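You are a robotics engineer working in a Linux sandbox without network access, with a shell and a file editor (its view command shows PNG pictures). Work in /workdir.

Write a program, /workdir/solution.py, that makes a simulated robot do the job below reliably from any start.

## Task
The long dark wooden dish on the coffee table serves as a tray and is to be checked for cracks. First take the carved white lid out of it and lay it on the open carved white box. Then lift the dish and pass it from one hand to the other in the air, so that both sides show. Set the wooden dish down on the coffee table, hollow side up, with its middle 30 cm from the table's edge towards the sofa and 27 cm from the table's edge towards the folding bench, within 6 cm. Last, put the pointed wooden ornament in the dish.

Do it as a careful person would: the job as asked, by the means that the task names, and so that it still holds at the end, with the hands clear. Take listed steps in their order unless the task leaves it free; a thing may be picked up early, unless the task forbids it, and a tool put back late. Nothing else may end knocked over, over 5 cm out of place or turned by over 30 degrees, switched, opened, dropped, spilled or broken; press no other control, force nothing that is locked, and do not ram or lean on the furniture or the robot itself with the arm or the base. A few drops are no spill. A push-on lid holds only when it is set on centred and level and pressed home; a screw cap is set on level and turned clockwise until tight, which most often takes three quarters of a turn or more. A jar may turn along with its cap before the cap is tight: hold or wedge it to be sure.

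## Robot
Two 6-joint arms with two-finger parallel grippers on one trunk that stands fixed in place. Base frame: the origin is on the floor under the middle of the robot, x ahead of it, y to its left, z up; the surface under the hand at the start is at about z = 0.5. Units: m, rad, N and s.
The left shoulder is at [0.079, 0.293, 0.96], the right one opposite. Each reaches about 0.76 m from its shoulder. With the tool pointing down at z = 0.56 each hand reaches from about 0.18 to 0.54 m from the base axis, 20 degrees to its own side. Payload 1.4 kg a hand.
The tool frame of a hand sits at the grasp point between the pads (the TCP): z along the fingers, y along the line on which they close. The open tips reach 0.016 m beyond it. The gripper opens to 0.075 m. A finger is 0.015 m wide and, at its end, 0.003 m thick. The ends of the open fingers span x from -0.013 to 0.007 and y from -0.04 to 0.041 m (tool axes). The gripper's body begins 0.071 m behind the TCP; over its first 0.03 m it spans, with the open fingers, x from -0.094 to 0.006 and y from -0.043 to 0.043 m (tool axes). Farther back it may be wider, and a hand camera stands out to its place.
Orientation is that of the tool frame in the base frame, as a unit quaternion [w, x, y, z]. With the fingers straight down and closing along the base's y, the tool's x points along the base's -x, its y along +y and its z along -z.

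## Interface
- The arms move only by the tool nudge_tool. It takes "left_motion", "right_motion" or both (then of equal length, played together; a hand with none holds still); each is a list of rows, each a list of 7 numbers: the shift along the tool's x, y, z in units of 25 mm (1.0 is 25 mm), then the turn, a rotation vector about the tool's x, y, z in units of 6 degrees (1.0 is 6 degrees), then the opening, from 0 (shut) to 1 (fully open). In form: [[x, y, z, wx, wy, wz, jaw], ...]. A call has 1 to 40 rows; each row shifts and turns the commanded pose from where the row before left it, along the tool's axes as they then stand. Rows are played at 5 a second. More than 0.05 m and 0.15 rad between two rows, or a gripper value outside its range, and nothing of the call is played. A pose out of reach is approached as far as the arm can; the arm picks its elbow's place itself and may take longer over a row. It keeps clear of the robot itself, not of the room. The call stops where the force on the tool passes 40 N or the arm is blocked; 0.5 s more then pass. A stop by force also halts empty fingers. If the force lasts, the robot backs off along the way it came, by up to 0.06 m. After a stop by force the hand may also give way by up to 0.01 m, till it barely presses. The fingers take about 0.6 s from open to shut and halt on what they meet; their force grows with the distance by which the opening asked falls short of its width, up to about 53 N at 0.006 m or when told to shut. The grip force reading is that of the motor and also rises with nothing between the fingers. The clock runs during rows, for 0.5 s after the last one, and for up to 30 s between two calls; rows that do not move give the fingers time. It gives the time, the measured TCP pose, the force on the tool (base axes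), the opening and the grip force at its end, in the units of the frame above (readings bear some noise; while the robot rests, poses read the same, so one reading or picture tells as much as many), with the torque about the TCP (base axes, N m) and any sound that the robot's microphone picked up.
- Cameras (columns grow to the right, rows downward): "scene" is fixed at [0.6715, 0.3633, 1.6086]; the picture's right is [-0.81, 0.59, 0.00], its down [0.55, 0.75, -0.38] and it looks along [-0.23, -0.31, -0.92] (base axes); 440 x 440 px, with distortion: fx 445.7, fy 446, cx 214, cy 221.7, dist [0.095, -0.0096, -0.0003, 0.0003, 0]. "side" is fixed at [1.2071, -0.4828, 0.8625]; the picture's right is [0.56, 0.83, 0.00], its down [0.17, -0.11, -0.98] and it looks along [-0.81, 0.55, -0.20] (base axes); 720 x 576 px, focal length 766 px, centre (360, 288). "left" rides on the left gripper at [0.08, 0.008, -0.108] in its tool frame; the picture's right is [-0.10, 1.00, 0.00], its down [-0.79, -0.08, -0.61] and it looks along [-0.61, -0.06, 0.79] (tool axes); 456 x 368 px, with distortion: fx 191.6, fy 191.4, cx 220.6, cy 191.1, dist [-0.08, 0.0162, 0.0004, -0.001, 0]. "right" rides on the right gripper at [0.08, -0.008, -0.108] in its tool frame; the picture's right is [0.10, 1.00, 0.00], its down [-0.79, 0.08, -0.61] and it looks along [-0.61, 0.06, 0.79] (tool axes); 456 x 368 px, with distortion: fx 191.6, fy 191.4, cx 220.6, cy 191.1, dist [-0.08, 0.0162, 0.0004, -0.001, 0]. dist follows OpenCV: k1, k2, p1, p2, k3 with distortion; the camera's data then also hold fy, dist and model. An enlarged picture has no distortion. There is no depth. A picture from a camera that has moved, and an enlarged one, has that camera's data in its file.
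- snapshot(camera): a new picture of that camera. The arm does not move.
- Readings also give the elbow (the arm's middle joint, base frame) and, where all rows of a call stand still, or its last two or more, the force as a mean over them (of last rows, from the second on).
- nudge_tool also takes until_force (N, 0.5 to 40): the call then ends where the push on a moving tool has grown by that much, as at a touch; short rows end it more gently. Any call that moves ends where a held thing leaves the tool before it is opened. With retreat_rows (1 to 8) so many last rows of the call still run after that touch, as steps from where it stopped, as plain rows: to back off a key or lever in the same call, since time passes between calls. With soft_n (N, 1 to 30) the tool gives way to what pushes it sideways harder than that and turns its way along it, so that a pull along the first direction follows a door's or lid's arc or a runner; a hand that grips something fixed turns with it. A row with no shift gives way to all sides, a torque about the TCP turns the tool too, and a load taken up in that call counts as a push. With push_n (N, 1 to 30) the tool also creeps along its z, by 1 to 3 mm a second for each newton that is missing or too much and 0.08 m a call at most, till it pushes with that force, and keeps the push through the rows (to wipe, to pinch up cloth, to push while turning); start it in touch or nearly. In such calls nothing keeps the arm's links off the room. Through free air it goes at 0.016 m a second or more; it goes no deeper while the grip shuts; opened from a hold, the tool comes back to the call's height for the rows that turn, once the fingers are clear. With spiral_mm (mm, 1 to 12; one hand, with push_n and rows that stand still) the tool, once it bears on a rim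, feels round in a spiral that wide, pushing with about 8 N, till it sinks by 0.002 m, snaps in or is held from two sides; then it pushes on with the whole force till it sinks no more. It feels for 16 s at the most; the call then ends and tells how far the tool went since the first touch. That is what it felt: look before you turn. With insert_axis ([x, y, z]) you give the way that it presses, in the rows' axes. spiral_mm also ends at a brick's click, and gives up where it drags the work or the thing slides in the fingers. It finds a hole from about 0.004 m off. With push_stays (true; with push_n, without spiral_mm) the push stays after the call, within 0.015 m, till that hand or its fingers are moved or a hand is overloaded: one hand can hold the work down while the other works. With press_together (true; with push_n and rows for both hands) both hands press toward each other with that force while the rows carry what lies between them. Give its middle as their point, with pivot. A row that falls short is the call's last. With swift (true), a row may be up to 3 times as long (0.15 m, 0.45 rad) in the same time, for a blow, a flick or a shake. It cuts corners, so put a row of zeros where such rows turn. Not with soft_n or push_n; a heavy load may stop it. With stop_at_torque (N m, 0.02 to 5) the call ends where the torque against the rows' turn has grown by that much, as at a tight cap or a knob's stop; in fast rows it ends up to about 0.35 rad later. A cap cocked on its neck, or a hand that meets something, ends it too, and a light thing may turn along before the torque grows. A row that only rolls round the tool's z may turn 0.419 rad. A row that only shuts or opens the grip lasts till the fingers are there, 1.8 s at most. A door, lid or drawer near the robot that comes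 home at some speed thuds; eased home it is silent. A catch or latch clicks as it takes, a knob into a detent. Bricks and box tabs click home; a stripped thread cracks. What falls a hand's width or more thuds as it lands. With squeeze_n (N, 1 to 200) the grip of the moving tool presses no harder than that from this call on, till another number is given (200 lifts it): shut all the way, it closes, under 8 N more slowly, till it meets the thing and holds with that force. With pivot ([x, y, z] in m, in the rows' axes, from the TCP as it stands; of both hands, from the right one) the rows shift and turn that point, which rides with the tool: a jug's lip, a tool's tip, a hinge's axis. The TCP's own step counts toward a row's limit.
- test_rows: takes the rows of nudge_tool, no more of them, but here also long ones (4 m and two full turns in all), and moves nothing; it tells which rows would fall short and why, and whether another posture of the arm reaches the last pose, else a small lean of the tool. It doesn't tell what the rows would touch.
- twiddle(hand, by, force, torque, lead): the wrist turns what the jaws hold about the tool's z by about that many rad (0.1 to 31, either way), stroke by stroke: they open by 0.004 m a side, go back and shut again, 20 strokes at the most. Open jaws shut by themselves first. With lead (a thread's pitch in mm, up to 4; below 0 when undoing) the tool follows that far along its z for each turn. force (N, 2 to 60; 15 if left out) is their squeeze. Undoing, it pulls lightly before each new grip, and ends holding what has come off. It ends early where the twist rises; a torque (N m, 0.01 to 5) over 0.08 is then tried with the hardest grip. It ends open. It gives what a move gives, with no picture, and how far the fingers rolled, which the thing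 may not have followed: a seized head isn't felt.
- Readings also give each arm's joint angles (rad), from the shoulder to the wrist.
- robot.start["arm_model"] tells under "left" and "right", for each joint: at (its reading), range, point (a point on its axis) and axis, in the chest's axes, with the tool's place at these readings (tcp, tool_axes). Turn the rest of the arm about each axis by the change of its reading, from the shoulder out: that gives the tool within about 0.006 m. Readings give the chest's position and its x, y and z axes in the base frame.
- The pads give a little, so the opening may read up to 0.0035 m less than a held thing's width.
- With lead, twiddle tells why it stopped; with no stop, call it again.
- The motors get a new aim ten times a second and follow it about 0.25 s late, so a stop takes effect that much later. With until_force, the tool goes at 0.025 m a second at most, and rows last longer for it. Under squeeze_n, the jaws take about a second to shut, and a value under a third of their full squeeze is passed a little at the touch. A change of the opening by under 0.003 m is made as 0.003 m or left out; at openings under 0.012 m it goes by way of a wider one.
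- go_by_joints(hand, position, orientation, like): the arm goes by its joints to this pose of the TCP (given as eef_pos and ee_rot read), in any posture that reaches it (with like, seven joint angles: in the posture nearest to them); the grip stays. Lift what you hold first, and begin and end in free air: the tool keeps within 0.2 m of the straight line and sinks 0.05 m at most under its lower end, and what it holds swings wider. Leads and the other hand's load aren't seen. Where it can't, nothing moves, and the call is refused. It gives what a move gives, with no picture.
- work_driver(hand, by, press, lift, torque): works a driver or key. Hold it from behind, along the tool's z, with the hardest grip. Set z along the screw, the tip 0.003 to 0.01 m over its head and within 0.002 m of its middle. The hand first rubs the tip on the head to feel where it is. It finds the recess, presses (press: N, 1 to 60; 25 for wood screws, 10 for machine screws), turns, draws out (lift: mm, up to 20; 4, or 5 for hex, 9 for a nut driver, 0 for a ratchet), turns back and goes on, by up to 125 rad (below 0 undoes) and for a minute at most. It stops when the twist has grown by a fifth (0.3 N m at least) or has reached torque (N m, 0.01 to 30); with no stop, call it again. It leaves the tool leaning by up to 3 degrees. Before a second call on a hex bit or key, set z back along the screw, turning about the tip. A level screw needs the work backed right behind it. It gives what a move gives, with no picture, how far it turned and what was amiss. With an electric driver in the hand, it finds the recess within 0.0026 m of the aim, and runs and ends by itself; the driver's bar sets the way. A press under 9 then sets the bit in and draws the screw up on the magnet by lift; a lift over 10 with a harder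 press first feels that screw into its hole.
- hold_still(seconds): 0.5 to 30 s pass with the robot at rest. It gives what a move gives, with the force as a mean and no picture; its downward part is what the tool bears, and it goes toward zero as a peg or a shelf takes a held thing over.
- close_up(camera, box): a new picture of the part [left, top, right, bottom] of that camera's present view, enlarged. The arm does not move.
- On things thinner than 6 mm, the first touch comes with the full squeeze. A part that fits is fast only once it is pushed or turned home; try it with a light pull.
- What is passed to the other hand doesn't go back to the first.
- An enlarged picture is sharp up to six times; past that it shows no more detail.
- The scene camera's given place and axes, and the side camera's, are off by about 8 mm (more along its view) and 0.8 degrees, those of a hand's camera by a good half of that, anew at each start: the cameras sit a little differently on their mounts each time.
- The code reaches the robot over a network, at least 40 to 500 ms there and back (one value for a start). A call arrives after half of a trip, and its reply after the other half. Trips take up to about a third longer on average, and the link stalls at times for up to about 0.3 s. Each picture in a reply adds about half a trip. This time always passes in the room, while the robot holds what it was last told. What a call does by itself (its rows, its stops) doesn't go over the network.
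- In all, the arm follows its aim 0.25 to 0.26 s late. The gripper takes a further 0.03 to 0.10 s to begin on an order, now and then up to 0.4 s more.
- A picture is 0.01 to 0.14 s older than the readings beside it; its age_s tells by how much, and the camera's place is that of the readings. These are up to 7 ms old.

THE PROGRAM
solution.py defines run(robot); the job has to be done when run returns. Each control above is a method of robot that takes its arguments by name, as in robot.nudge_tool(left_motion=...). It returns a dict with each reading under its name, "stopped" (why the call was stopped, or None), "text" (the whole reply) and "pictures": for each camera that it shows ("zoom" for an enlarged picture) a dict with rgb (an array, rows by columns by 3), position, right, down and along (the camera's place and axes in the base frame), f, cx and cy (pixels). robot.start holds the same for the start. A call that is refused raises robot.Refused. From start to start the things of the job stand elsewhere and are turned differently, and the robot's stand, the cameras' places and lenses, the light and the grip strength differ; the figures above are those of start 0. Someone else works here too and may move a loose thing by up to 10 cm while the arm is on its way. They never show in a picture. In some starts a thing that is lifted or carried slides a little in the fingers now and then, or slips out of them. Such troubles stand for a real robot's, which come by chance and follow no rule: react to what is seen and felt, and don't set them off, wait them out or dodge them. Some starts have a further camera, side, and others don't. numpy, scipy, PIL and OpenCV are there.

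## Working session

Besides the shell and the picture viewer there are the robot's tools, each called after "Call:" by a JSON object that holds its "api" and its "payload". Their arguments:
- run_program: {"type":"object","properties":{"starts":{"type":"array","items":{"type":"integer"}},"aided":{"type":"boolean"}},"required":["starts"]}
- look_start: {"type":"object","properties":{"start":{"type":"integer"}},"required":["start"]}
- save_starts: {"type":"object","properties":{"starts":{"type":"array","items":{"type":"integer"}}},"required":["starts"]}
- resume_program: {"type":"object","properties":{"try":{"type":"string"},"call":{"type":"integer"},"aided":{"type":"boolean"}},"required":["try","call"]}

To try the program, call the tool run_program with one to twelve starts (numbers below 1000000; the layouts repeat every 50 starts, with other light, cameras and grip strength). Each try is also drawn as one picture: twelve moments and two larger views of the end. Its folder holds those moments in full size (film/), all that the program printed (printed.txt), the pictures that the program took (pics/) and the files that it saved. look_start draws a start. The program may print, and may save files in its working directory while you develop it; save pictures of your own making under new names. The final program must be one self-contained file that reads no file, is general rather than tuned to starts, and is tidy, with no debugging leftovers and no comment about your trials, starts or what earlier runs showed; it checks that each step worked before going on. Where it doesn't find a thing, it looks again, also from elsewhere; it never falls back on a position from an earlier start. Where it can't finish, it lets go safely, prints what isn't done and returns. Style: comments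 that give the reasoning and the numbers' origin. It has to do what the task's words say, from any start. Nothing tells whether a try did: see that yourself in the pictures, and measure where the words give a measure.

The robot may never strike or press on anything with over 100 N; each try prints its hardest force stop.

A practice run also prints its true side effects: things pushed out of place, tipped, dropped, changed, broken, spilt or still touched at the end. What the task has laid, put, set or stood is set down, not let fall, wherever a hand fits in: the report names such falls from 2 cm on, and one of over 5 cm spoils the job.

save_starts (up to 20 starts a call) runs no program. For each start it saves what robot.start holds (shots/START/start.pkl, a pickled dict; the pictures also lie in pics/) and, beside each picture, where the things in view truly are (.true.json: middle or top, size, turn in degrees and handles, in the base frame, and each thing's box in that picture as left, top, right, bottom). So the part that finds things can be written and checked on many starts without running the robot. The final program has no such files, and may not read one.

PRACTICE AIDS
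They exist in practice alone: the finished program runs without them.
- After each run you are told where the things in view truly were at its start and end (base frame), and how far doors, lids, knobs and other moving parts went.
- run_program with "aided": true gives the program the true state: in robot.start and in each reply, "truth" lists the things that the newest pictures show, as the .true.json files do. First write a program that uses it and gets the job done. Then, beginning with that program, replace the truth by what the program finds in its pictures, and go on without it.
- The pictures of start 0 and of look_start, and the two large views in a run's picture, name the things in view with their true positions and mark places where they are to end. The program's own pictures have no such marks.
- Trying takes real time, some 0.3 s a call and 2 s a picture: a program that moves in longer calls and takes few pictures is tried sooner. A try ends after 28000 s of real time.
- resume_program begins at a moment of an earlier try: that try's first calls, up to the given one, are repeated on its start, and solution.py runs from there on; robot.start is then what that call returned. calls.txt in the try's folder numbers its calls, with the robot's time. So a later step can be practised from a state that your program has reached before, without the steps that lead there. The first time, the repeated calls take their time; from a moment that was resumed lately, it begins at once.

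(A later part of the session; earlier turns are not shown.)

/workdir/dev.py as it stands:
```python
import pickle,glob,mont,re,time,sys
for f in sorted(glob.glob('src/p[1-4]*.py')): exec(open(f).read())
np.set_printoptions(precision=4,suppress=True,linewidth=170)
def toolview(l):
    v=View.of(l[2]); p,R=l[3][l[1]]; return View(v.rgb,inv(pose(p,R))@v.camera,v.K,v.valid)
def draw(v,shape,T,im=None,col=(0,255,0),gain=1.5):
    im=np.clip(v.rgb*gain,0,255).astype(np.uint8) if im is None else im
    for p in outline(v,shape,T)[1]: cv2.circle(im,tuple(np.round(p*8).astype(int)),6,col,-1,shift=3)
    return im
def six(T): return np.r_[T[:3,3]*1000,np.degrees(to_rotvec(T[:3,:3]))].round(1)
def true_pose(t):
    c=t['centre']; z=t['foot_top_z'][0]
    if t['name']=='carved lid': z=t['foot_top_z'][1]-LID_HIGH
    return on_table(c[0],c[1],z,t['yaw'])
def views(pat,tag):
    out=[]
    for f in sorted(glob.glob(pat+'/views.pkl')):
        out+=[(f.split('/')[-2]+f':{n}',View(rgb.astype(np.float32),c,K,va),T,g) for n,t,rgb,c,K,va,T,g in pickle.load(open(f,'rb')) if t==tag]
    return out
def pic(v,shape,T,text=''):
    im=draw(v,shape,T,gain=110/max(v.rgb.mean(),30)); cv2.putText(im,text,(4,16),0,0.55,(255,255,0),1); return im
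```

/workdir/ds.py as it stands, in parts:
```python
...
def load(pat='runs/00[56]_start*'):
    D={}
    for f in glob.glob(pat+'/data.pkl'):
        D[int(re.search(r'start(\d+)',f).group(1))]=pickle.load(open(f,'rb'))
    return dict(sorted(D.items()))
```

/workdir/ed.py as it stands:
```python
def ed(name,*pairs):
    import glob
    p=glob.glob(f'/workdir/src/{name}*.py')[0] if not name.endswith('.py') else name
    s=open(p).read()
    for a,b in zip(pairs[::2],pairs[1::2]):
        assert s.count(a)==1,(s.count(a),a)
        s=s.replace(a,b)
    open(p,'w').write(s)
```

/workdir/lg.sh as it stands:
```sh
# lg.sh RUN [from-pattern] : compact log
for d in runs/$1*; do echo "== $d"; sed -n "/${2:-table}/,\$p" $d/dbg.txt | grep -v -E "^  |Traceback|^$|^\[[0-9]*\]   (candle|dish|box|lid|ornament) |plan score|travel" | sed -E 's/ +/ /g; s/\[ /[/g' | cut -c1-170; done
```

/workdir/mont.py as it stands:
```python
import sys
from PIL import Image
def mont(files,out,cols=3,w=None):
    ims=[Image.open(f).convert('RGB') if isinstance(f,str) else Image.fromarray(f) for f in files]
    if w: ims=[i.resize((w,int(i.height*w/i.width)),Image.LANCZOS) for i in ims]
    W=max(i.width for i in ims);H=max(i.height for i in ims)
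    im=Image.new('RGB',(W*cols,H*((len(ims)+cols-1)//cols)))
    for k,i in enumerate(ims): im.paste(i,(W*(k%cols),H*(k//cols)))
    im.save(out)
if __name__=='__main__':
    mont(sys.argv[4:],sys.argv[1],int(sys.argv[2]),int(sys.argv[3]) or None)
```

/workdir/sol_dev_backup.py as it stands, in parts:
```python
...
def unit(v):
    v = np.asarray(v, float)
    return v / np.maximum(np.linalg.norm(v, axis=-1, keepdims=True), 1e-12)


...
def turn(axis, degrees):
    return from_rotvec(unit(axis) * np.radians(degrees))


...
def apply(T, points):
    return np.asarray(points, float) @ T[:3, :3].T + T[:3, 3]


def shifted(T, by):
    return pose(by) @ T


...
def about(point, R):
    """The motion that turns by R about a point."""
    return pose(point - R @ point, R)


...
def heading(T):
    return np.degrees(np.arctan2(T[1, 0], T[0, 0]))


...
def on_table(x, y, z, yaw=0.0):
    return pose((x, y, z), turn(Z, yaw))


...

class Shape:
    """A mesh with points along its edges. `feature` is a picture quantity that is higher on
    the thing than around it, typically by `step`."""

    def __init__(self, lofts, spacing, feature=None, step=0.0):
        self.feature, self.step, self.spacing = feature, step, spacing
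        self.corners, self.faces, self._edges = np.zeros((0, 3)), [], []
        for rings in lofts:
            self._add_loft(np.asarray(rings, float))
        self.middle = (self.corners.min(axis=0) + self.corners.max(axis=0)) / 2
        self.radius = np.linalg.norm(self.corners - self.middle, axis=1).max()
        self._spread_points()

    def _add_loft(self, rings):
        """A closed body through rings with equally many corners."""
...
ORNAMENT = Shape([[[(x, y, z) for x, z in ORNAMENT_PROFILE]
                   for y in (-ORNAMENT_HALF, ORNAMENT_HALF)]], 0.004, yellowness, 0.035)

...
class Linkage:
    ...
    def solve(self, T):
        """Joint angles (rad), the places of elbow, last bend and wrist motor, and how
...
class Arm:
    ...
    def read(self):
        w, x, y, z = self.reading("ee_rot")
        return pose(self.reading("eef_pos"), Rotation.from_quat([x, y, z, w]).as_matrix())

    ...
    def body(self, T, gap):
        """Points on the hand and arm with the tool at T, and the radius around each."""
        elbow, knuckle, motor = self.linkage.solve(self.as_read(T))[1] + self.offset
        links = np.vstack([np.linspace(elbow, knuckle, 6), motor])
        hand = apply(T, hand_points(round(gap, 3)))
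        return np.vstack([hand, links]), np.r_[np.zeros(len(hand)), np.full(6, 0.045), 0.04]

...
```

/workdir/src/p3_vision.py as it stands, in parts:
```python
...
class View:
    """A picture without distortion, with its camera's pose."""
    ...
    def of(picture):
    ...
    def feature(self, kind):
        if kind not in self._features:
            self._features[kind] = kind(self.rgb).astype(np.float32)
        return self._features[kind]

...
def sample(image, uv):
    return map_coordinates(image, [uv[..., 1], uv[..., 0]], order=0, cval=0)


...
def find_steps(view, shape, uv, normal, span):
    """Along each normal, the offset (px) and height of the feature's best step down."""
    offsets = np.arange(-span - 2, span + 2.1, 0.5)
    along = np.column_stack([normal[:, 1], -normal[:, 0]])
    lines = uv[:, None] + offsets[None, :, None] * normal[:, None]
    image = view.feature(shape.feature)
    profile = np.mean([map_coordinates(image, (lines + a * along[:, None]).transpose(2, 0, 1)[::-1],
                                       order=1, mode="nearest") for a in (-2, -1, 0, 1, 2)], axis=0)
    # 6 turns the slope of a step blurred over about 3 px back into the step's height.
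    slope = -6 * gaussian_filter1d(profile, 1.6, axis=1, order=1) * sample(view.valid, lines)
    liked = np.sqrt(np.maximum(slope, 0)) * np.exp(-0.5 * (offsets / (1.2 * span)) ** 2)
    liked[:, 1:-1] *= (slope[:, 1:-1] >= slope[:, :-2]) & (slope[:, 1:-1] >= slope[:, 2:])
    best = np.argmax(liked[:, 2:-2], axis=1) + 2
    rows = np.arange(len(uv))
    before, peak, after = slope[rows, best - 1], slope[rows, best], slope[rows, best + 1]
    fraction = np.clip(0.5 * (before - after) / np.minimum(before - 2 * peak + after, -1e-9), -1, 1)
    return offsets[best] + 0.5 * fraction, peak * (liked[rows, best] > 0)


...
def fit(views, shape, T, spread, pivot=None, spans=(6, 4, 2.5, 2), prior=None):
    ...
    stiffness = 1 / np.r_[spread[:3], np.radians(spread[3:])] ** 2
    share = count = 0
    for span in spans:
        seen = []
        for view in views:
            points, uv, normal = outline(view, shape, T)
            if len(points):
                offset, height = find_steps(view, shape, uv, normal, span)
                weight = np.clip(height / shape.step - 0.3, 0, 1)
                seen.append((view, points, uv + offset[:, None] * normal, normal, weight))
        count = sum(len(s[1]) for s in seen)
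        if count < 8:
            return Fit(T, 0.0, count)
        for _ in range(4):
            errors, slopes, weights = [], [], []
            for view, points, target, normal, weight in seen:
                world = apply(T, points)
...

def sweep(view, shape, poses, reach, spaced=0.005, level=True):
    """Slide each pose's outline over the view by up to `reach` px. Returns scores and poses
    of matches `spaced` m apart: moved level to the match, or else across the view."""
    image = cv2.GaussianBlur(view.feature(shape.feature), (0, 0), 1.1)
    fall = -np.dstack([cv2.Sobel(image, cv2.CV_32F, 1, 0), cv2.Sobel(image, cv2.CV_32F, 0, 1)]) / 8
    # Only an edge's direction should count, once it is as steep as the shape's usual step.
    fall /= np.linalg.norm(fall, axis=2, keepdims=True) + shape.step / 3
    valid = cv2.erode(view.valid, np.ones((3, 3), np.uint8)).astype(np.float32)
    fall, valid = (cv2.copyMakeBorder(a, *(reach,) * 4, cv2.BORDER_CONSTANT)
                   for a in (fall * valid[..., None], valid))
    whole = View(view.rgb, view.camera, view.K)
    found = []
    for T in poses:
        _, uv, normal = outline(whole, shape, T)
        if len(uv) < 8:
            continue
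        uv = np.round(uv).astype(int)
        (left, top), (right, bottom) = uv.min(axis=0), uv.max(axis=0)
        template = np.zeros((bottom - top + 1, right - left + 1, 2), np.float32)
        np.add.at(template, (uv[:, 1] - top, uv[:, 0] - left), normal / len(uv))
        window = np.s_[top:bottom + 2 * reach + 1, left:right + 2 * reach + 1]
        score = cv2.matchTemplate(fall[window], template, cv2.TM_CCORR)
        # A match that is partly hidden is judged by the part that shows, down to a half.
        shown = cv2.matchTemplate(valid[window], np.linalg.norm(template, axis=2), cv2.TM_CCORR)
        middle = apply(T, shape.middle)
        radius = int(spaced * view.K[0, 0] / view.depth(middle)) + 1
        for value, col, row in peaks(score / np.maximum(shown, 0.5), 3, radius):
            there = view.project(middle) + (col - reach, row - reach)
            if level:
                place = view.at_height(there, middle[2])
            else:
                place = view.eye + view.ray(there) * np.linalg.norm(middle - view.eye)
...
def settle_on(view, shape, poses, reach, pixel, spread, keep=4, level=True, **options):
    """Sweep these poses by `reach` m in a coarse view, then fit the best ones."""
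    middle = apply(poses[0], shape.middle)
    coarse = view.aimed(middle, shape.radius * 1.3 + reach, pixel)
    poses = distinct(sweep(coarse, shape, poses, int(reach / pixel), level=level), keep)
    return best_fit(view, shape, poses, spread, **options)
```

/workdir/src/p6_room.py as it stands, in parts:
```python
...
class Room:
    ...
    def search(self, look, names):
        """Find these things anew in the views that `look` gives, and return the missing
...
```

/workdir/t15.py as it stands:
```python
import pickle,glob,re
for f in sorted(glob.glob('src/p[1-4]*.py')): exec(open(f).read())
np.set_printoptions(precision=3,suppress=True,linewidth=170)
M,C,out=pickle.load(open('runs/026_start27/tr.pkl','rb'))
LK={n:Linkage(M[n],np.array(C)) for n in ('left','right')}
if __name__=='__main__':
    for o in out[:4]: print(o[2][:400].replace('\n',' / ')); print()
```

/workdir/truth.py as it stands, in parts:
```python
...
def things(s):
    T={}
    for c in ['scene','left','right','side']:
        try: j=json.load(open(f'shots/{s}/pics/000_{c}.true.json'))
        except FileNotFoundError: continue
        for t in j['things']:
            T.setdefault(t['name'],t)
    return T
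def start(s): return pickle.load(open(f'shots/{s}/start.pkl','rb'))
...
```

```bash
cd /workdir && cat > t19.py <<'E'
exec(open('t15.py').read().split("if __name__")[0])
F=[];H=[]
def pts(n,T):
    a,pl,_=LK[n].solve(T)
    return np.vstack([pl[1:],apply(T,[(.084,0,-.117),(-.044,0,-.19),(-.044,0,-.07)])])
for n,way,text in out:
    m=re.search(r"\(row (\d+): ([^;]*);",text); k=int(m.group(1)) if m else 99
    F+=[pts(n,T) for T in way[5:min(k,40)]]
    if m: H.append(pts(n,way[k]))
F=np.array(F);H=np.array(H); r=np.array([.045,.04,.025,.035,.07])
def marg(P,x,y,z):
    b=np.abs(P)-(x,y,z); return (np.linalg.norm(np.maximum(b,0),axis=-1)+np.minimum(b.max(-1),0)-r).min(-1)
for x,y,z in product((.16,.17),(.15,.2,.25),(.87,.92,1.0)):
    h,f=marg(H,x,y,z),marg(F,x,y,z)
    print(x,y,z,'refused but model free:',(h>0).sum(),np.sort(h)[-3:],' free but model hit',(f<0).sum(),'of',len(f))
h=marg(H,.16,.2,.92)
for P in H[np.argsort(-h)[:4]]: print(P.round(2).ravel())
E
python t19.py
```

```text
0.16 0.15 0.87 refused but model free: 17 [0.01  0.012 0.044]  free but model hit 377 of 5060
0.16 0.15 0.92 refused but model free: 15 [0.01  0.011 0.012]  free but model hit 611 of 5060
0.16 0.15 1.0 refused but model free: 13 [0.004 0.01  0.012]  free but model hit 794 of 5060
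0.16 0.2 0.87 refused but model free: 14 [0.004 0.007 0.012]  free but model hit 381 of 5060
0.16 0.2 0.92 refused but model free: 13 [0.003 0.004 0.012]  free but model hit 620 of 5060
0.16 0.2 1.0 refused but model free: 12 [0.003 0.004 0.012]  free but model hit 808 of 5060
0.16 0.25 0.87 refused but model free: 13 [0.004 0.007 0.012]  free but model hit 389 of 5060
0.16 0.25 0.92 refused but model free: 12 [0.003 0.004 0.012]  free but model hit 632 of 5060
0.16 0.25 1.0 refused but model free: 12 [0.003 0.004 0.012]  free but model hit 818 of 5060
0.17 0.15 0.87 refused but model free: 4 [0.003 0.004 0.035]  free but model hit 579 of 5060
0.17 0.15 0.92 refused but model free: 3 [0.002 0.003 0.008]  free but model hit 845 of 5060
0.17 0.15 1.0 refused but model free: 2 [-0.006  0.002  0.003]  free but model hit 1036 of 5060
0.17 0.2 0.87 refused but model free: 2 [-0.006  0.002  0.003]  free but model hit 586 of 5060
0.17 0.2 0.92 refused but model free: 1 [-0.007 -0.006  0.002]  free but model hit 853 of 5060
0.17 0.2 1.0 refused but model free: 1 [-0.007 -0.006  0.002]  free but model hit 1049 of 5060
0.17 0.25 0.87 refused but model free: 2 [-0.006  0.002  0.003]  free but model hit 595 of 5060
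0.17 0.25 0.92 refused but model free: 1 [-0.007 -0.006  0.002]  free but model hit 865 of 5060
0.17 0.25 1.0 refused but model free: 1 [-0.007 -0.006  0.002]  free but model hit 1060 of 5060
[0.22 0.02 0.68 0.26 0.09 0.68 0.37 0.03 0.61 0.23 0.06 0.65 0.3  0.14 0.6 ]
[0.21 0.03 0.81 0.24 0.1  0.85 0.31 0.05 0.69 0.22 0.08 0.8  0.31 0.15 0.79]
[ 0.21 -0.05  1.01  0.23 -0.1   0.94  0.31  0.03  0.9   0.21 -0.06  0.96  0.23 -0.07  0.84]
[0.21 0.16 0.82 0.27 0.1  0.81 0.23 0.04 0.66 0.23 0.12 0.78 0.33 0.11 0.72]
```

```bash
cd /workdir && python - <<'E'
from ed import ed
ed('p4','''        """How far a pose is from the arm's limits, in rad; 0.1 m of stretch count as 1 rad.
        In the last 12 mm of its stretch the arm jerks and its force reading runs wild."""
        angles, _, spare = self.solve(T)
        return min(*(angles - self.limits[:, 0]), *(self.limits[:, 1] - angles), 10 * (spare - 0.012))
''','''        """How far a pose is from the arm's limits and the trunk, in rad; 0.1 m count as 1 rad.
        In the last 12 mm of its stretch the arm jerks and its force reading runs wild."""
        angles, places, spare = self.solve(T)
        beyond = np.maximum(np.abs(np.vstack([places[1:], apply(T, BULK[2:, :3])])) - TRUNK, 0)
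        room = np.min(np.sqrt(np.sum(beyond ** 2, axis=1)) - BULK[:, 3])
        return min(*(angles - self.limits[:, 0]), *(self.limits[:, 1] - angles), 10 * min(spare - 0.012, room))
''','''class Linkage:
''','''TRUNK = (0.172, 0.2, 0.88)  # the corner of the block that the arms refuse to enter, found with test_rows
# Balls (x, y, z, radius) round the last bend and the wrist motor, then, in the tool's frame,
# round the camera, the barrel's end and the hand's body.
BULK = np.array([(0, 0, 0, 0.045), (0, 0, 0, 0.04), (0.084, 0, -0.117, 0.025),
                 (-0.044, 0, -0.19, 0.035), (-0.044, 0, -0.07, 0.07)])


class Linkage:
''')
ed('p5','''        return self.readings["stopped"]
''','''        short = "out of reach" in self.readings["text"]  # that ends the call, but is no stop
        return self.readings["stopped"] or (short and "out of reach")
''')
E
bash lg.sh 024_start7 "STEP put" | head -n 14 | cut -c1-150;  bash lg.sh 024_start7 "STEP put" | tail -n 32 | grep -v lower | cut -c1-150; bash lg.sh 024_start25 "STEP put" | grep -v room| head -n 24 | cut -c1-150
```

```text
== runs/024_start7
[93] STEP put_ornament
[93] ornament plan left tilt 58 (0.055, 0.069)
[96] left sees ornament [-0.5 -0.4 -0.9] [4.3 -9.6 20.2] 0.29 93
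[96] SETBACK the ornament is not seen where it was
[102] room candle [348. -86. 500.] -0 | box [379. 46. 529.] 10 | ornament [596. 89. 500.] -143 | lid [383. 46. 556.] 11 | dish [420. 320. 500.] 47 | 
[102] STEP put_ornament
[102] ornament plan left tilt 58 (0.055, 0.069)
[105] left sees ornament [-1.7 -0.8 0.8] [5.6 -11.6 21.6] 0.37 109
[105] offset [-19.6 -3.2 -18. ] skew [0.5 1.8 0.8]
[107] left sees ornament [0.2 -0.3 -0.3] [0.8 -2. -4.4] 0.26 93
[107] SETBACK the ornament is not seen where it was
[113] room candle [348. -86. 500.] -12 | box [379. 46. 529.] 10 | ornament [596. 90. 500.] -143 | lid [383. 46. 556.] 11 | dish [420. 320. 500.] 47 | 
[113] STEP put_ornament
[162] left sees ornament [0.9 -0.6 -0.8] [-0.4 -3.1 -1.8] 0.29 93
[162] SETBACK the ornament is not seen where it was
[168] room candle [349. -86. 500.] -10 | box [379. 46. 529.] 10 | ornament [596. 89. 500.] -144 | lid [383. 46. 556.] 11 | dish [420. 320. 500.] 47 | 
[168] STEP put_ornament
[168] ornament plan left tilt 58 (0.055, 0.069)
[171] left sees ornament [0. -1.1 -2.7] [4.5 -9.3 19.6] 0.37 93
[171] offset [-23.2 -6.4 -18.2] skew [-1.8 0.7 -2.2]
[173] left sees ornament [0.3 -0.1 -0.3] [-1.3 -2.2 -1.3] 0.24 93
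[173] SETBACK the ornament is not seen where it was
[179] room candle [348. -85. 500.] 2 | box [379. 46. 529.] 10 | ornament [596. 89. 500.] -144 | lid [383. 46. 556.] 11 | dish [420. 320. 500.] 47 | 
[179] STEP put_ornament
[179] ornament plan left tilt 58 (0.055, 0.069)
[182] left sees ornament [-0.1 -1.5 -2.3] [5.7 -10. 19.8] 0.35 93
[182] offset [-23. -5.3 -17.8] skew [-1.3 1. -2.3]
[184] left sees ornament [0.7 -0.3 -0.3] [-1. -1.7 -1.3] 0.28 93
[184] SETBACK the ornament is not seen where it was
[190] room candle [348. -86. 500.] -12 | box [379. 46. 529.] 10 | ornament [596. 89. 500.] -144 | lid [383. 46. 556.] 11 | dish [420. 320. 500.] 47 | 
[190] STEP put_ornament
[190] ornament plan left tilt 58 (0.055, 0.069)
[193] left sees ornament [0.1 -1.5 -1.9] [5.7 -10. 19. ] 0.36 93
[193] offset [-22.5 -4.5 -17.3] skew [-0.9 0.8 -2.1]
[195] left sees ornament [0.7 -1. -0.1] [0.2 -2. -1.6] 0.31 93
[195] offset [-20.7 -1.3 -15.5] skew [-0.3 0.8 -3.2]
[198] gap 0.0626 56.9
[200] left holds [1.9 1.3 1. 3.7 1.6 -0.6] 0.36 61 0.0626
[203] left sees dish [-1.5 -0.7 3. ] [8.9 -10.9 -16.1] 0.98 22
[203] offset [-30.1 7.1 -0.3] skew [1.4 0. -0.4]
[204] left holds [3.4 0.4 4.5 7.2 -3.7 3.1] 0.48 69 0.0619
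[220] room candle [349. -85. 500.] -3 | box [379. 46. 529.] 10 | lid [383. 46. 556.] 11 | dish [420. 320. 500.] 47 | ornament [420. 311. 528.] 166 lea
[220] end time [378.4]
== runs/024_start25
[102] STEP put_ornament
[102] ornament plan left tilt 0 (0.025, 0.035)
[105] left sees ornament [1.1 0.9 -4.2] [-49.8 16.5 2.3] 0.77 47
[105] offset [46.5 -7.9 -0.9] skew [1.3 -0.4 -4.3]
[107] left sees ornament [0.7 -2.2 -0.2] [1.4 1.4 -5.6] 0.68 46
[107] offset [54. -6.1 -1.1] skew [1.2 1.9 -4.4]
[108] SETBACK something holds the left hand back
[116] STEP put_ornament
[116] ornament plan left tilt 0 (0.025, 0.035)
[119] left sees ornament [-2.6 -3.6 2.8] [22.5 -20.1 -9.4] 0.29 103
[119] SETBACK the ornament is not seen where it was
[127] STEP put_ornament
[127] ornament plan left tilt 7 (0.025, 0.035)
[130] left sees ornament [-4.6 -1.9 -1.3] [-34.4 5. -29.9] 0.63 46
[130] SETBACK the ornament is not seen where it was
[140] left sees table [-2.2 -2.1 1. ] [15.9 -39. 12.8] 0.88 58
[147] right sees table [-1.5 -4.2 -2.6] [32.9 -13. 6.4] 0.89 89
[151] STEP put_ornament
[151] ornament plan left tilt 49 (0.025, 0.035)
[154] left sees ornament [-4.1 -3.7 0.8] [65.1 8.6 32.1] 0.27 98
[154] SETBACK the ornament is not seen where it was
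[161] STEP put_ornament
[161] ornament plan left tilt 7 (0.025, 0.035)
```

```bash
cd /workdir && grep -E "^\[(101|102|115|116|126|127)\] " runs/024_start25/dbg.txt | grep -E "ornament" | cut -c1-200; python mont.py v/a.png 4 340 runs/024_start7/d093_findornament.jpg runs/024_start7/d096_ornament.jpg runs/024_start7/d107_ornament.jpg runs/024_start7/d200_heldornament.jpg runs/024_start25/d102_findornament.jpg runs/024_start25/d105_ornament.jpg runs/024_start25/d107_ornament.jpg runs/024_start25/d119_ornament.jpg; ls -la v/a.png
```

```text
[101]   ornament [ 685.7   88.3  499.8    1.1   -1.4 -106.1] [0.34 0.21 0.19]
[102]   ornament [ 177.5 -105.2  499.7    0.3    0.7   10. ] [0.42 0.35 0.38]
[102] room candle [ 412. -116.  500.] -1 | box [445.  11. 529.] 11 | ornament [ 177. -105.  500.] 10 | lid [450.  15. 556.] 11 | dish [486. 304. 500.] 139 | 
[102] STEP put_ornament
[102] ornament plan left tilt 0 (0.025, 0.035)
[115]   ornament [260.  332.2 515.1  79.5  50.2  50.2] [0.12 0.17 0.09]
[116]   ornament [165.3 -74.2 500.2   0.2   0.4 121.6] [0.47 0.38 0.35]
[116] room candle [ 412. -117.  500.] -2 | box [445.  11. 529.] 11 | ornament [165. -74. 500.] 122 | lid [450.  15. 556.] 11 | dish [486. 304. 500.] -40 | 
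[116] STEP put_ornament
[116] ornament plan left tilt 0 (0.025, 0.035)
[126]   ornament [ 332.8  397.5  515.2  -26.7 -112.4  112.3] [0.22 0.25 0.26]
[127]   ornament [ 194.3 -162.   500.9   -0.6    0.1   17.5] [0.45 0.33 0.35]
[127] room candle [ 412. -117.  500.] -2 | box [445.  11. 529.] 11 | ornament [ 194. -162.  501.] 18 | lid [450.  15. 556.] 11 | dish [486. 304. 500.] 140 | 
[127] STEP put_ornament
[127] ornament plan left tilt 7 (0.025, 0.035)
-rw-r--r-- 1 agent agent 1285229 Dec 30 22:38 v/a.png
```

View /workdir/v/a.png

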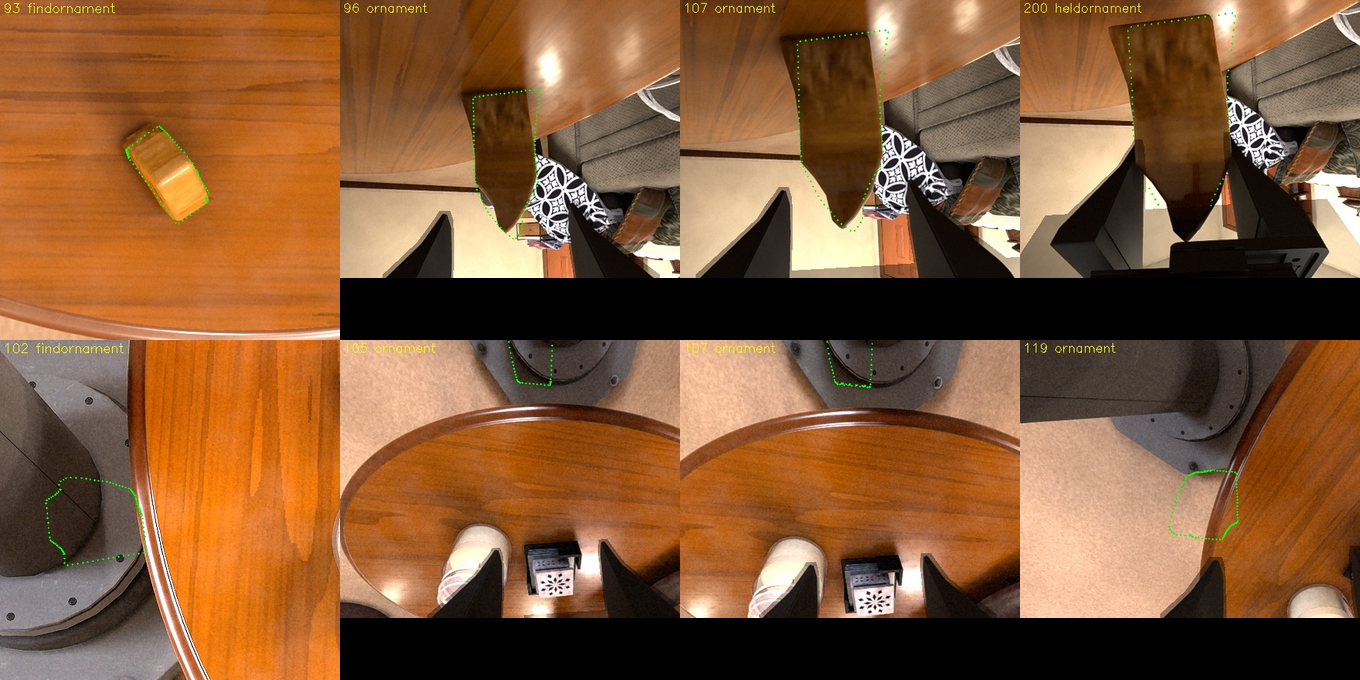

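```bash
cd /workdir
cat ds.py truth.py | head -40; cat > t20.py <<'E'
exec(open('dev.py').read())
L=pickle.load(open('runs/024_start25/rec.pkl','rb'))
ims=[]
def both(v):
    y=np.clip((v.feature(yellowness)+.02)/.2*255,0,255).astype(np.uint8)
    f=lambda a:cv2.resize(a,(330,300))
    return np.vstack([f(np.clip(v.rgb*110/v.rgb.mean(),0,255).astype(np.uint8)),f(np.dstack([y]*3))])
ims.append(both(View.of(L[101][2]['pictures']['zoom'])))
ims.append(both(View.of(L[102][2]['pictures']['zoom'])))
vs=views('runs/024_start7','ornament'); ims.append(both(vs[2][1]))
vs=views('runs/024_start12','ornament'); ims.append(both(vs[1][1]))
cv2.imwrite('v/a.png',np.hstack(ims)[...,::-1])
E
python t20.py; ls -la v/a.png; grep -h "sees ornament" runs/024_start{2,5,6,8,9,11,12,27}/dbg.txt runs/018*/dbg.txt| sed -E 's/ +/ /g' | awk '{print $(NF-1),$NF}' | tr '\n' '|'
```

```text
import pickle,glob,re
def load(pat='runs/00[56]_start*'):
    D={}
    for f in glob.glob(pat+'/data.pkl'):
        D[int(re.search(r'start(\d+)',f).group(1))]=pickle.load(open(f,'rb'))
    return dict(sorted(D.items()))
import json,glob,pickle,numpy as np
def things(s):
    T={}
    for c in ['scene','left','right','side']:
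        try: j=json.load(open(f'shots/{s}/pics/000_{c}.true.json'))
        except FileNotFoundError: continue
        for t in j['things']:
            T.setdefault(t['name'],t)
    return T
def start(s): return pickle.load(open(f'shots/{s}/start.pkl','rb'))
if __name__=='__main__':
    names=set()
    for s in range(40):
        T=things(s); d=start(s); names|=set(T)
        def f(n):
            t=T.get(n)
            if not t: return n+' NONE'
            return f"{n.split()[-1]} {t.get('centre',t.get('top'))} {t['yaw']:.0f}"
        print(s,*[f(n) for n in ['coffee table','wooden dish','carved lid','carved box','wooden ornament','jar candle']],sep=' | ')
    print(names)
    for s in range(40):
        T=things(s); d=start(s)
        print(s,d['left_eef_pos'],d['right_eef_pos'],d['chest position'],d['pictures']['scene']['position'],d['pictures']['scene']['f'],list(d['pictures']),[T[n]['size'] for n in ['wooden dish','carved lid','wooden ornament']])
-rw-r--r-- 1 agent agent 1307352 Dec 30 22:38 v/a.png
0.89 92|0.77 92|0.71 109|0.65 109|0.51 109|0.53 93|0.85 94|0.80 109|0.75 100|0.69 94|0.65 109|0.75 76|0.45 109|0.50 92|0.76 109|0.76 92|0.62 109|0.21 78|0.61 109|0.51 73|0.54 109|0.64 94|0.75 126|0.64 100|0.53 109|0.47 93|0.85 112|0.76 109|
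```

View /workdir/v/a.png

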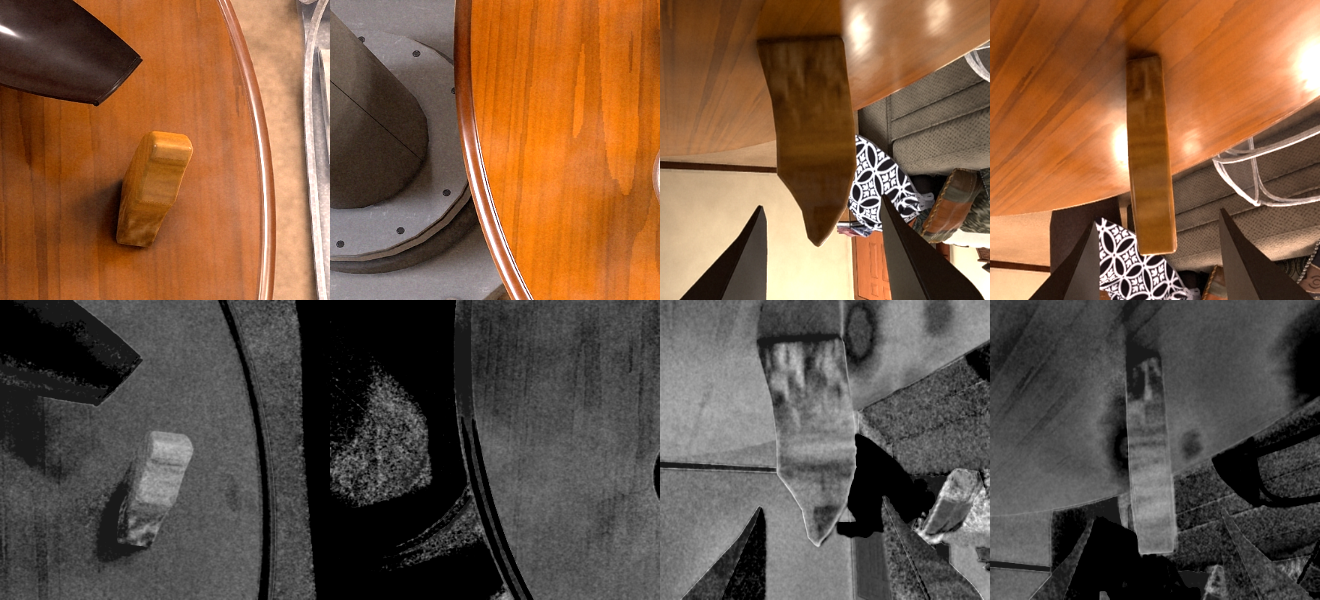

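```bash
cd /workdir && cp -r src src_024 && python - <<'E'
from ed import ed
ed('p2','''class Shape:
    """A mesh with points along its edges. `feature` is a picture quantity that is higher on
    the thing than around it, typically by `step`."""

    def __init__(self, lofts, spacing, feature=None, step=0.0):
        self.feature, self.step, self.spacing = feature, step, spacing
''','''def lightness(rgb):
    return np.log(rgb[..., 1] + 12)


class Shape:
    """A mesh with points along its edges. `feature` is a picture quantity that is higher on
    the thing than around it, typically by `step`. If that is faint, a step of lightness
    counts as well, up or down, by the factor `shading`."""

    def __init__(self, lofts, spacing, feature=None, step=0.0, shading=0.0):
        self.feature, self.step, self.shading, self.spacing = feature, step, shading, spacing
''','0.004, yellowness, 0.035)','0.004, yellowness, 0.035, 4.0)')
ed('p3','''    image = view.feature(shape.feature)
    profile = np.mean([map_coordinates(image, (lines + a * along[:, None]).transpose(2, 0, 1)[::-1],
                                       order=1, mode="nearest") for a in (-2, -1, 0, 1, 2)], axis=0)
    # 6 turns the slope of a step blurred over about 3 px back into the step's height.
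    slope = -6 * gaussian_filter1d(profile, 1.6, axis=1, order=1) * sample(view.valid, lines)
''','''
    def drop(kind):
        profile = np.mean([map_coordinates(view.feature(kind), (lines + a * along[:, None]).T[::-1],
                                           order=1, mode="nearest").T for a in (-2, -1, 0, 1, 2)], axis=0)
        # 6 turns the slope of a step blurred over about 3 px back into the step's height.
        return -6 * gaussian_filter1d(profile, 1.6, axis=1, order=1) * sample(view.valid, lines)

    slope = drop(shape.feature) / shape.step
    if shape.shading:
        slope = np.hypot(np.maximum(slope, 0), shape.shading * drop(lightness))
''','''"""Along each normal, the offset (px) and height of the feature's best step down."""''',
'''"""Along each normal, the offset (px) of the best step, and its height; 1 is the usual."""''',
'np.clip(height / shape.step - 0.3, 0, 1)','np.clip(height - 0.3, 0, 1)',
'''def sweep(view, shape, poses, reach, spaced=0.005, level=True):''','''def falling(image):
    """The way in which an image falls. Only the direction counts, once a step is about 1 high."""
    image = cv2.GaussianBlur(image, (0, 0), 1.1)
    fall = -np.dstack([cv2.Sobel(image, cv2.CV_32F, 1, 0), cv2.Sobel(image, cv2.CV_32F, 0, 1)]) / 8
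    return fall / (np.linalg.norm(fall, axis=2, keepdims=True) + 1 / 3)


def doubled(v):
    """Vectors with their angles doubled, which makes opposite ones alike."""
    x, y = v[..., 0], v[..., 1]
    return np.stack([x * x - y * y, 2 * x * y], axis=-1) / (np.hypot(x, y)[..., None] + 1e-6)


def sweep(view, shape, poses, reach, spaced=0.005, level=True):''',
'''    image = cv2.GaussianBlur(view.feature(shape.feature), (0, 0), 1.1)
    fall = -np.dstack([cv2.Sobel(image, cv2.CV_32F, 1, 0), cv2.Sobel(image, cv2.CV_32F, 0, 1)]) / 8
    # Only an edge's direction should count, once it is as steep as the shape's usual step.
    fall /= np.linalg.norm(fall, axis=2, keepdims=True) + shape.step / 3
''','''    fall = falling(view.feature(shape.feature) / shape.step)
    if shape.shading:
        fall = np.dstack([fall, doubled(falling(view.feature(lightness) * shape.shading))])
''','''        template = np.zeros((bottom - top + 1, right - left + 1, 2), np.float32)
        np.add.at(template, (uv[:, 1] - top, uv[:, 0] - left), normal / len(uv))
''','''        template = np.zeros((bottom - top + 1, right - left + 1, fall.shape[2]), np.float32)
        normal = np.hstack([normal, doubled(normal)]) if shape.shading else normal
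        np.add.at(template, (uv[:, 1] - top, uv[:, 0] - left), normal / len(uv))
''','''np.linalg.norm(template, axis=2), cv2.TM_CCORR)''','''np.linalg.norm(template[..., :2], axis=2), cv2.TM_CCORR)''')
E
cat > t21.py <<'E'
# ornament in scene close-ups: accuracy against truth
exec(open('dev.py').read())
import truth,ds
from multiprocessing import Pool
cv2.setNumThreads(1)
S=[]
for s,(P,T) in ds.load().items():
    t=truth.things(s)['wooden ornament']; S.append((s,View.of(P['scene wooden ornament']),t))
for pat in ('runs/018_*','runs/024_*'):
    seen=set()
    for tag,v,T,g in views(pat,'findornament'):
        s=int(re.search(r'start(\d+)',tag).group(1)); t=truth.things(s)['wooden ornament']
        if s not in seen and np.linalg.norm(T[:2,3]-t['centre'][:2])<.04: S.append((s,v,t)); seen.add(s)
def one(a):
    s,v,t=a; out=[]
    for sh in SH:
        ORNAMENT.shading=sh
        poses=[on_table(t['centre'][0]+.02,t['centre'][1]-.02,.5,y) for y in range(0,360,10)]
        f=settle_on(v,ORNAMENT,poses,.07,.0015,(.03,.03,.015,.8,.8,20),keep=8)
        out.append(((heading(f.T)-t['yaw']+180)%360-180,f.share,*((f.T[:2,3]-t['centre'][:2])*1000)))
    return out
SH=[0,2.5,4,6]
with Pool(8) as p: R=np.array(p.map(one,S))
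for k,sh in enumerate(SH):
    e=R[:,k,0]; m=(e+90)%180-90
    print(sh,'flips',(np.abs(e)>90).sum(),'of',len(e),'yaw rms',m.std().round(1),'max',np.abs(m).max().round(),'share min/med',R[:,k,1].min().round(2),np.median(R[:,k,1]).round(2),'far',(np.hypot(R[:,k,2],R[:,k,3])>35).sum())
print([(S[i][0],round(R[i,2,0]),round(R[i,2,1],2)) for i in range(len(S)) if abs(R[i,2,0])>5])
E
nproc; time python t21.py
```

```text
2
0 flips 3 of 28 yaw rms 3.3 max 15.0 share min/med 0.34 0.72 far 1
2.5 flips 2 of 28 yaw rms 4.2 max 18.0 share min/med 0.53 0.79 far 2
4 flips 4 of 28 yaw rms 4.1 max 18.0 share min/med 0.57 0.82 far 2
6 flips 4 of 28 yaw rms 4.1 max 17.0 share min/med 0.59 0.83 far 2
[(20, -166, np.float64(0.7)), (1, -179, np.float64(0.83)), (20, -162, np.float64(0.74)), (11, -178, np.float64(0.58))]
real	0m13.575s
user	0m25.509s
sys	0m0.642s
```

```bash
cd /workdir && cat > t22.py <<'E'
# ornament in hand views: true against mirrored
exec(open('dev.py').read())
import truth
from multiprocessing import Pool
cv2.setNumThreads(1)
S=[]
for pat in ('runs/018_*','runs/024_*'):
    n={}
    for tag,v,T,g in views(pat,'ornament'):
        s=int(re.search(r'start(\d+)',tag).group(1)); t=truth.things(s)['wooden ornament']
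        n[s]=n.get(s,0)+1
        if n[s]<=2 and np.linalg.norm(g[:2,3]-t['centre'][:2])<.04: S.append((tag,v,g,t))
FLIP=about(0.004*X,turn(Z,180))
def sight(v,guess,reach=.045,slack=6):
    shape=ORNAMENT; middle=apply(guess,shape.middle); towards=unit(middle-v.eye)
    poses=[shifted(about(middle,turn(Z,a))@guess,towards*d) for a in (-slack,0,slack) for d in np.linspace(-.6,.6,5)*reach]
    return settle_on(v,shape,poses,reach,.0009,(reach/3,)*3+(slack/2,)*3,keep=10,level=False,prior=guess,pivot=apply(v.camera,(0,0,.134)))
def one(a):
    tag,v,g,t=a; out=[]
    if abs((heading(g)-t['yaw']+180)%360-180)>90: g=g@FLIP
    for sh in (0,2.5,4):
        ORNAMENT.shading=sh
        f,h=sight(v,g),sight(v,g@FLIP); out.append((f,h))
    return out
with Pool(2) as p: R=p.map(one,S)
for (tag,v,g,t),r in zip(S,R):
    print(tag[4:].ljust(12),*[f'{f.share:.2f}/{h.share:.2f}' for f,h in r],((r[1][0].T-r[0][0].T)[:3,3]*1000).round(),((r[1][0].T-r[1][1].T)[:3,3]*1000).round())
pickle.dump([(S[i][1].rgb,S[i][1].camera,S[i][1].K,S[i][1].valid,R[i][1][0].T,S[i][0]) for i in range(len(S))],open('v/orn.pkl','wb'))
E
time python t22.py
```

```text
start0:108   0.57/0.57 0.78/0.75 0.84/0.78 [-41.  17.  -2.] [10. -4.  0.]
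start0:110   0.16/0.27 0.21/0.29 0.24/0.30 [ -4.  -1. -16.] [-32.   0.   9.]
start1:99    0.54/0.51 0.70/0.77 0.76/0.81 [12. -4. 14.] [-1.  3. 11.]
start1:101   0.66/0.67 0.79/0.76 0.86/0.77 [-5. -2.  0.] [-11.  -1.   1.]
start20:103  0.86/0.73 0.88/0.70 0.88/0.73 [ 0. -0.  0.] [-7.  1. 23.]
start20:105  0.84/0.65 0.86/0.67 0.87/0.71 [ 0. -0. -0.] [-1.  3. -8.]
start36:106  0.53/0.39 0.81/0.54 0.86/0.63 [ 6. -3. -1.] [ 1. -8. -7.]
start36:108  0.46/0.40 0.82/0.50 0.87/0.55 [ 4. -4.  2.] [ -6. -13.  -1.]
start4:100   0.84/0.74 0.89/0.77 0.90/0.81 [0. 0. 1.] [ 1. -3. 24.]
start4:102   0.78/0.71 0.80/0.73 0.80/0.79 [1. 9. 9.] [-0. 12. 16.]
start11:101  0.59/0.66 0.70/0.75 0.72/0.76 [ 7. -1.  2.] [-1.  0. -2.]
start11:103  0.80/0.80 0.87/0.87 0.90/0.86 [ 1. -1.  0.] [-7. -1. -1.]
start12:100  0.45/0.42 0.63/0.62 0.73/0.69 [-0.  0. -1.] [-8.  7.  2.]
start12:102  0.50/0.51 0.71/0.67 0.83/0.81 [ 4. -5. -0.] [-1.  0. -1.]
start2:102   0.89/0.76 0.90/0.76 0.91/0.77 [ 0. -0.  0.] [-5. -0. -8.]
start2:104   0.77/0.61 0.83/0.68 0.85/0.70 [-0. -1.  1.] [-5. -1. -8.]
start27:629  0.76/0.71 0.80/0.73 0.84/0.75 [-3. -9. -3.] [-3. -7. -1.]
start27:631  0.76/0.73 0.81/0.75 0.86/0.78 [ -2. -18.  -0.] [ 1. -8. -2.]
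start5:98    0.71/0.61 0.87/0.73 0.91/0.77 [ 0. -0. -2.] [ 1. -1. -2.]
start5:100   0.66/0.61 0.84/0.70 0.90/0.80 [-1. -1.  0.] [ 6. -2.  7.]
start6:97    0.51/0.46 0.85/0.54 0.90/0.55 [-0.  2. -0.] [  6. -11.  -4.]
start6:99    0.53/0.35 0.81/0.39 0.85/0.44 [-4.  2.  2.] [-2. -8. -0.]
start7:96    0.60/0.29 0.85/0.43 0.90/0.49 [-3.  1.  1.] [  0. -11.  -4.]
start7:105   0.60/0.37 0.88/0.45 0.91/0.47 [-3. -2.  0.] [ -1. -10.  -6.]
start8:105   0.85/0.79 0.85/0.80 0.86/0.80 [-0.  0.  0.] [-15. -14.   1.]
start8:107   0.81/0.77 0.81/0.77 0.84/0.81 [-6. -6.  0.] [-8. -5. 16.]
start9:103   0.75/0.71 0.78/0.72 0.80/0.74 [ 0.  0. -1.] [-2. -7.  3.]
start9:105   0.69/0.70 0.74/0.73 0.79/0.75 [ 0. -0. -1.] [ 1. -4. 19.]
real	0m17.356s
user	0m31.045s
sys	0m0.217s
```

```bash
cd /workdir && cat > t23.py <<'E'
exec(open('dev.py').read())
D=pickle.load(open('v/orn.pkl','rb')); ims=[]
for i in (0,1,2,3,10,11,16,17):
    rgb,c,K,va,T,tag=D[i]; ims.append(cv2.resize(pic(View(rgb,c,K,va),ORNAMENT,T,tag[4:]),(342,276)))
cv2.imwrite('v/a.png',np.vstack([np.hstack(ims[:4]),np.hstack(ims[4:])])[...,::-1])
E
python t23.py; ls -la v/a.png; bash lg.sh 018_start0 "STEP put" | grep -v lower | cut -c1-140
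```

```text
-rw-r--r-- 1 agent agent 1447530 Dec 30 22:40 v/a.png
== runs/018_start0
[105] STEP put_ornament
[105] ornament plan left tilt 63 0.03
[108] left sees ornament [2.8 3. 9.8] [28.9 -15.3 3.4] 0.62 109
[108] offset [-38.9 46.3 0. ] skew [6.5 1.4 2.2]
[110] left sees ornament [-1.1 -1.4 -3.3] [-17.5 -5.2 -5.3] 0.21 78
[110] SETBACK the ornament is not seen where it was
[116] room candle [419. -28. 500.] 0 | box [447. 99. 529.] 12 | ornament [681. 156. 498.] 159 lean 2 | lid [448. 102. 554.] 12 | dish [518. 
[116] STEP put_ornament
[116] ornament plan left tilt 63 0.03
[119] left sees ornament [0.6 2.7 -7.9] [3.9 -10.4 -4.7] 0.61 109
[119] offset [-17.6 -3.1 -1.1] skew [-7.2 -3. -3.2]
[121] left sees ornament [-2.4 -2.7 0.7] [-14. 1.6 -12.7] 0.51 73
[121] offset [3.6 -10.3 14.4] skew [-7.1 0.5 -2. ]
[128] gap 0.0297 53.1
[130] left holds [-10.3 0.5 -1.3 3. -8.5 -0.1] 0.50 49 0.0297
[133] left sees dish [-1.4 1.9 4.1] [-4.1 4.7 3.9] 0.84 50
[133] offset [-0.9 -19.2 9.5] skew [-3.5 -1.9 -0. ]
[134] left holds [2.6 -0. 7.4 -3.8 7.4 -1. ] 0.70 39 0.0297
[153] room candle [418. -28. 500.] 1 | box [447. 99. 529.] 12 | lid [448. 102. 554.] 12 | dish [518. 363. 500.] -41 | ornament [517. 365. 52
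[153] end time [245.7]
```

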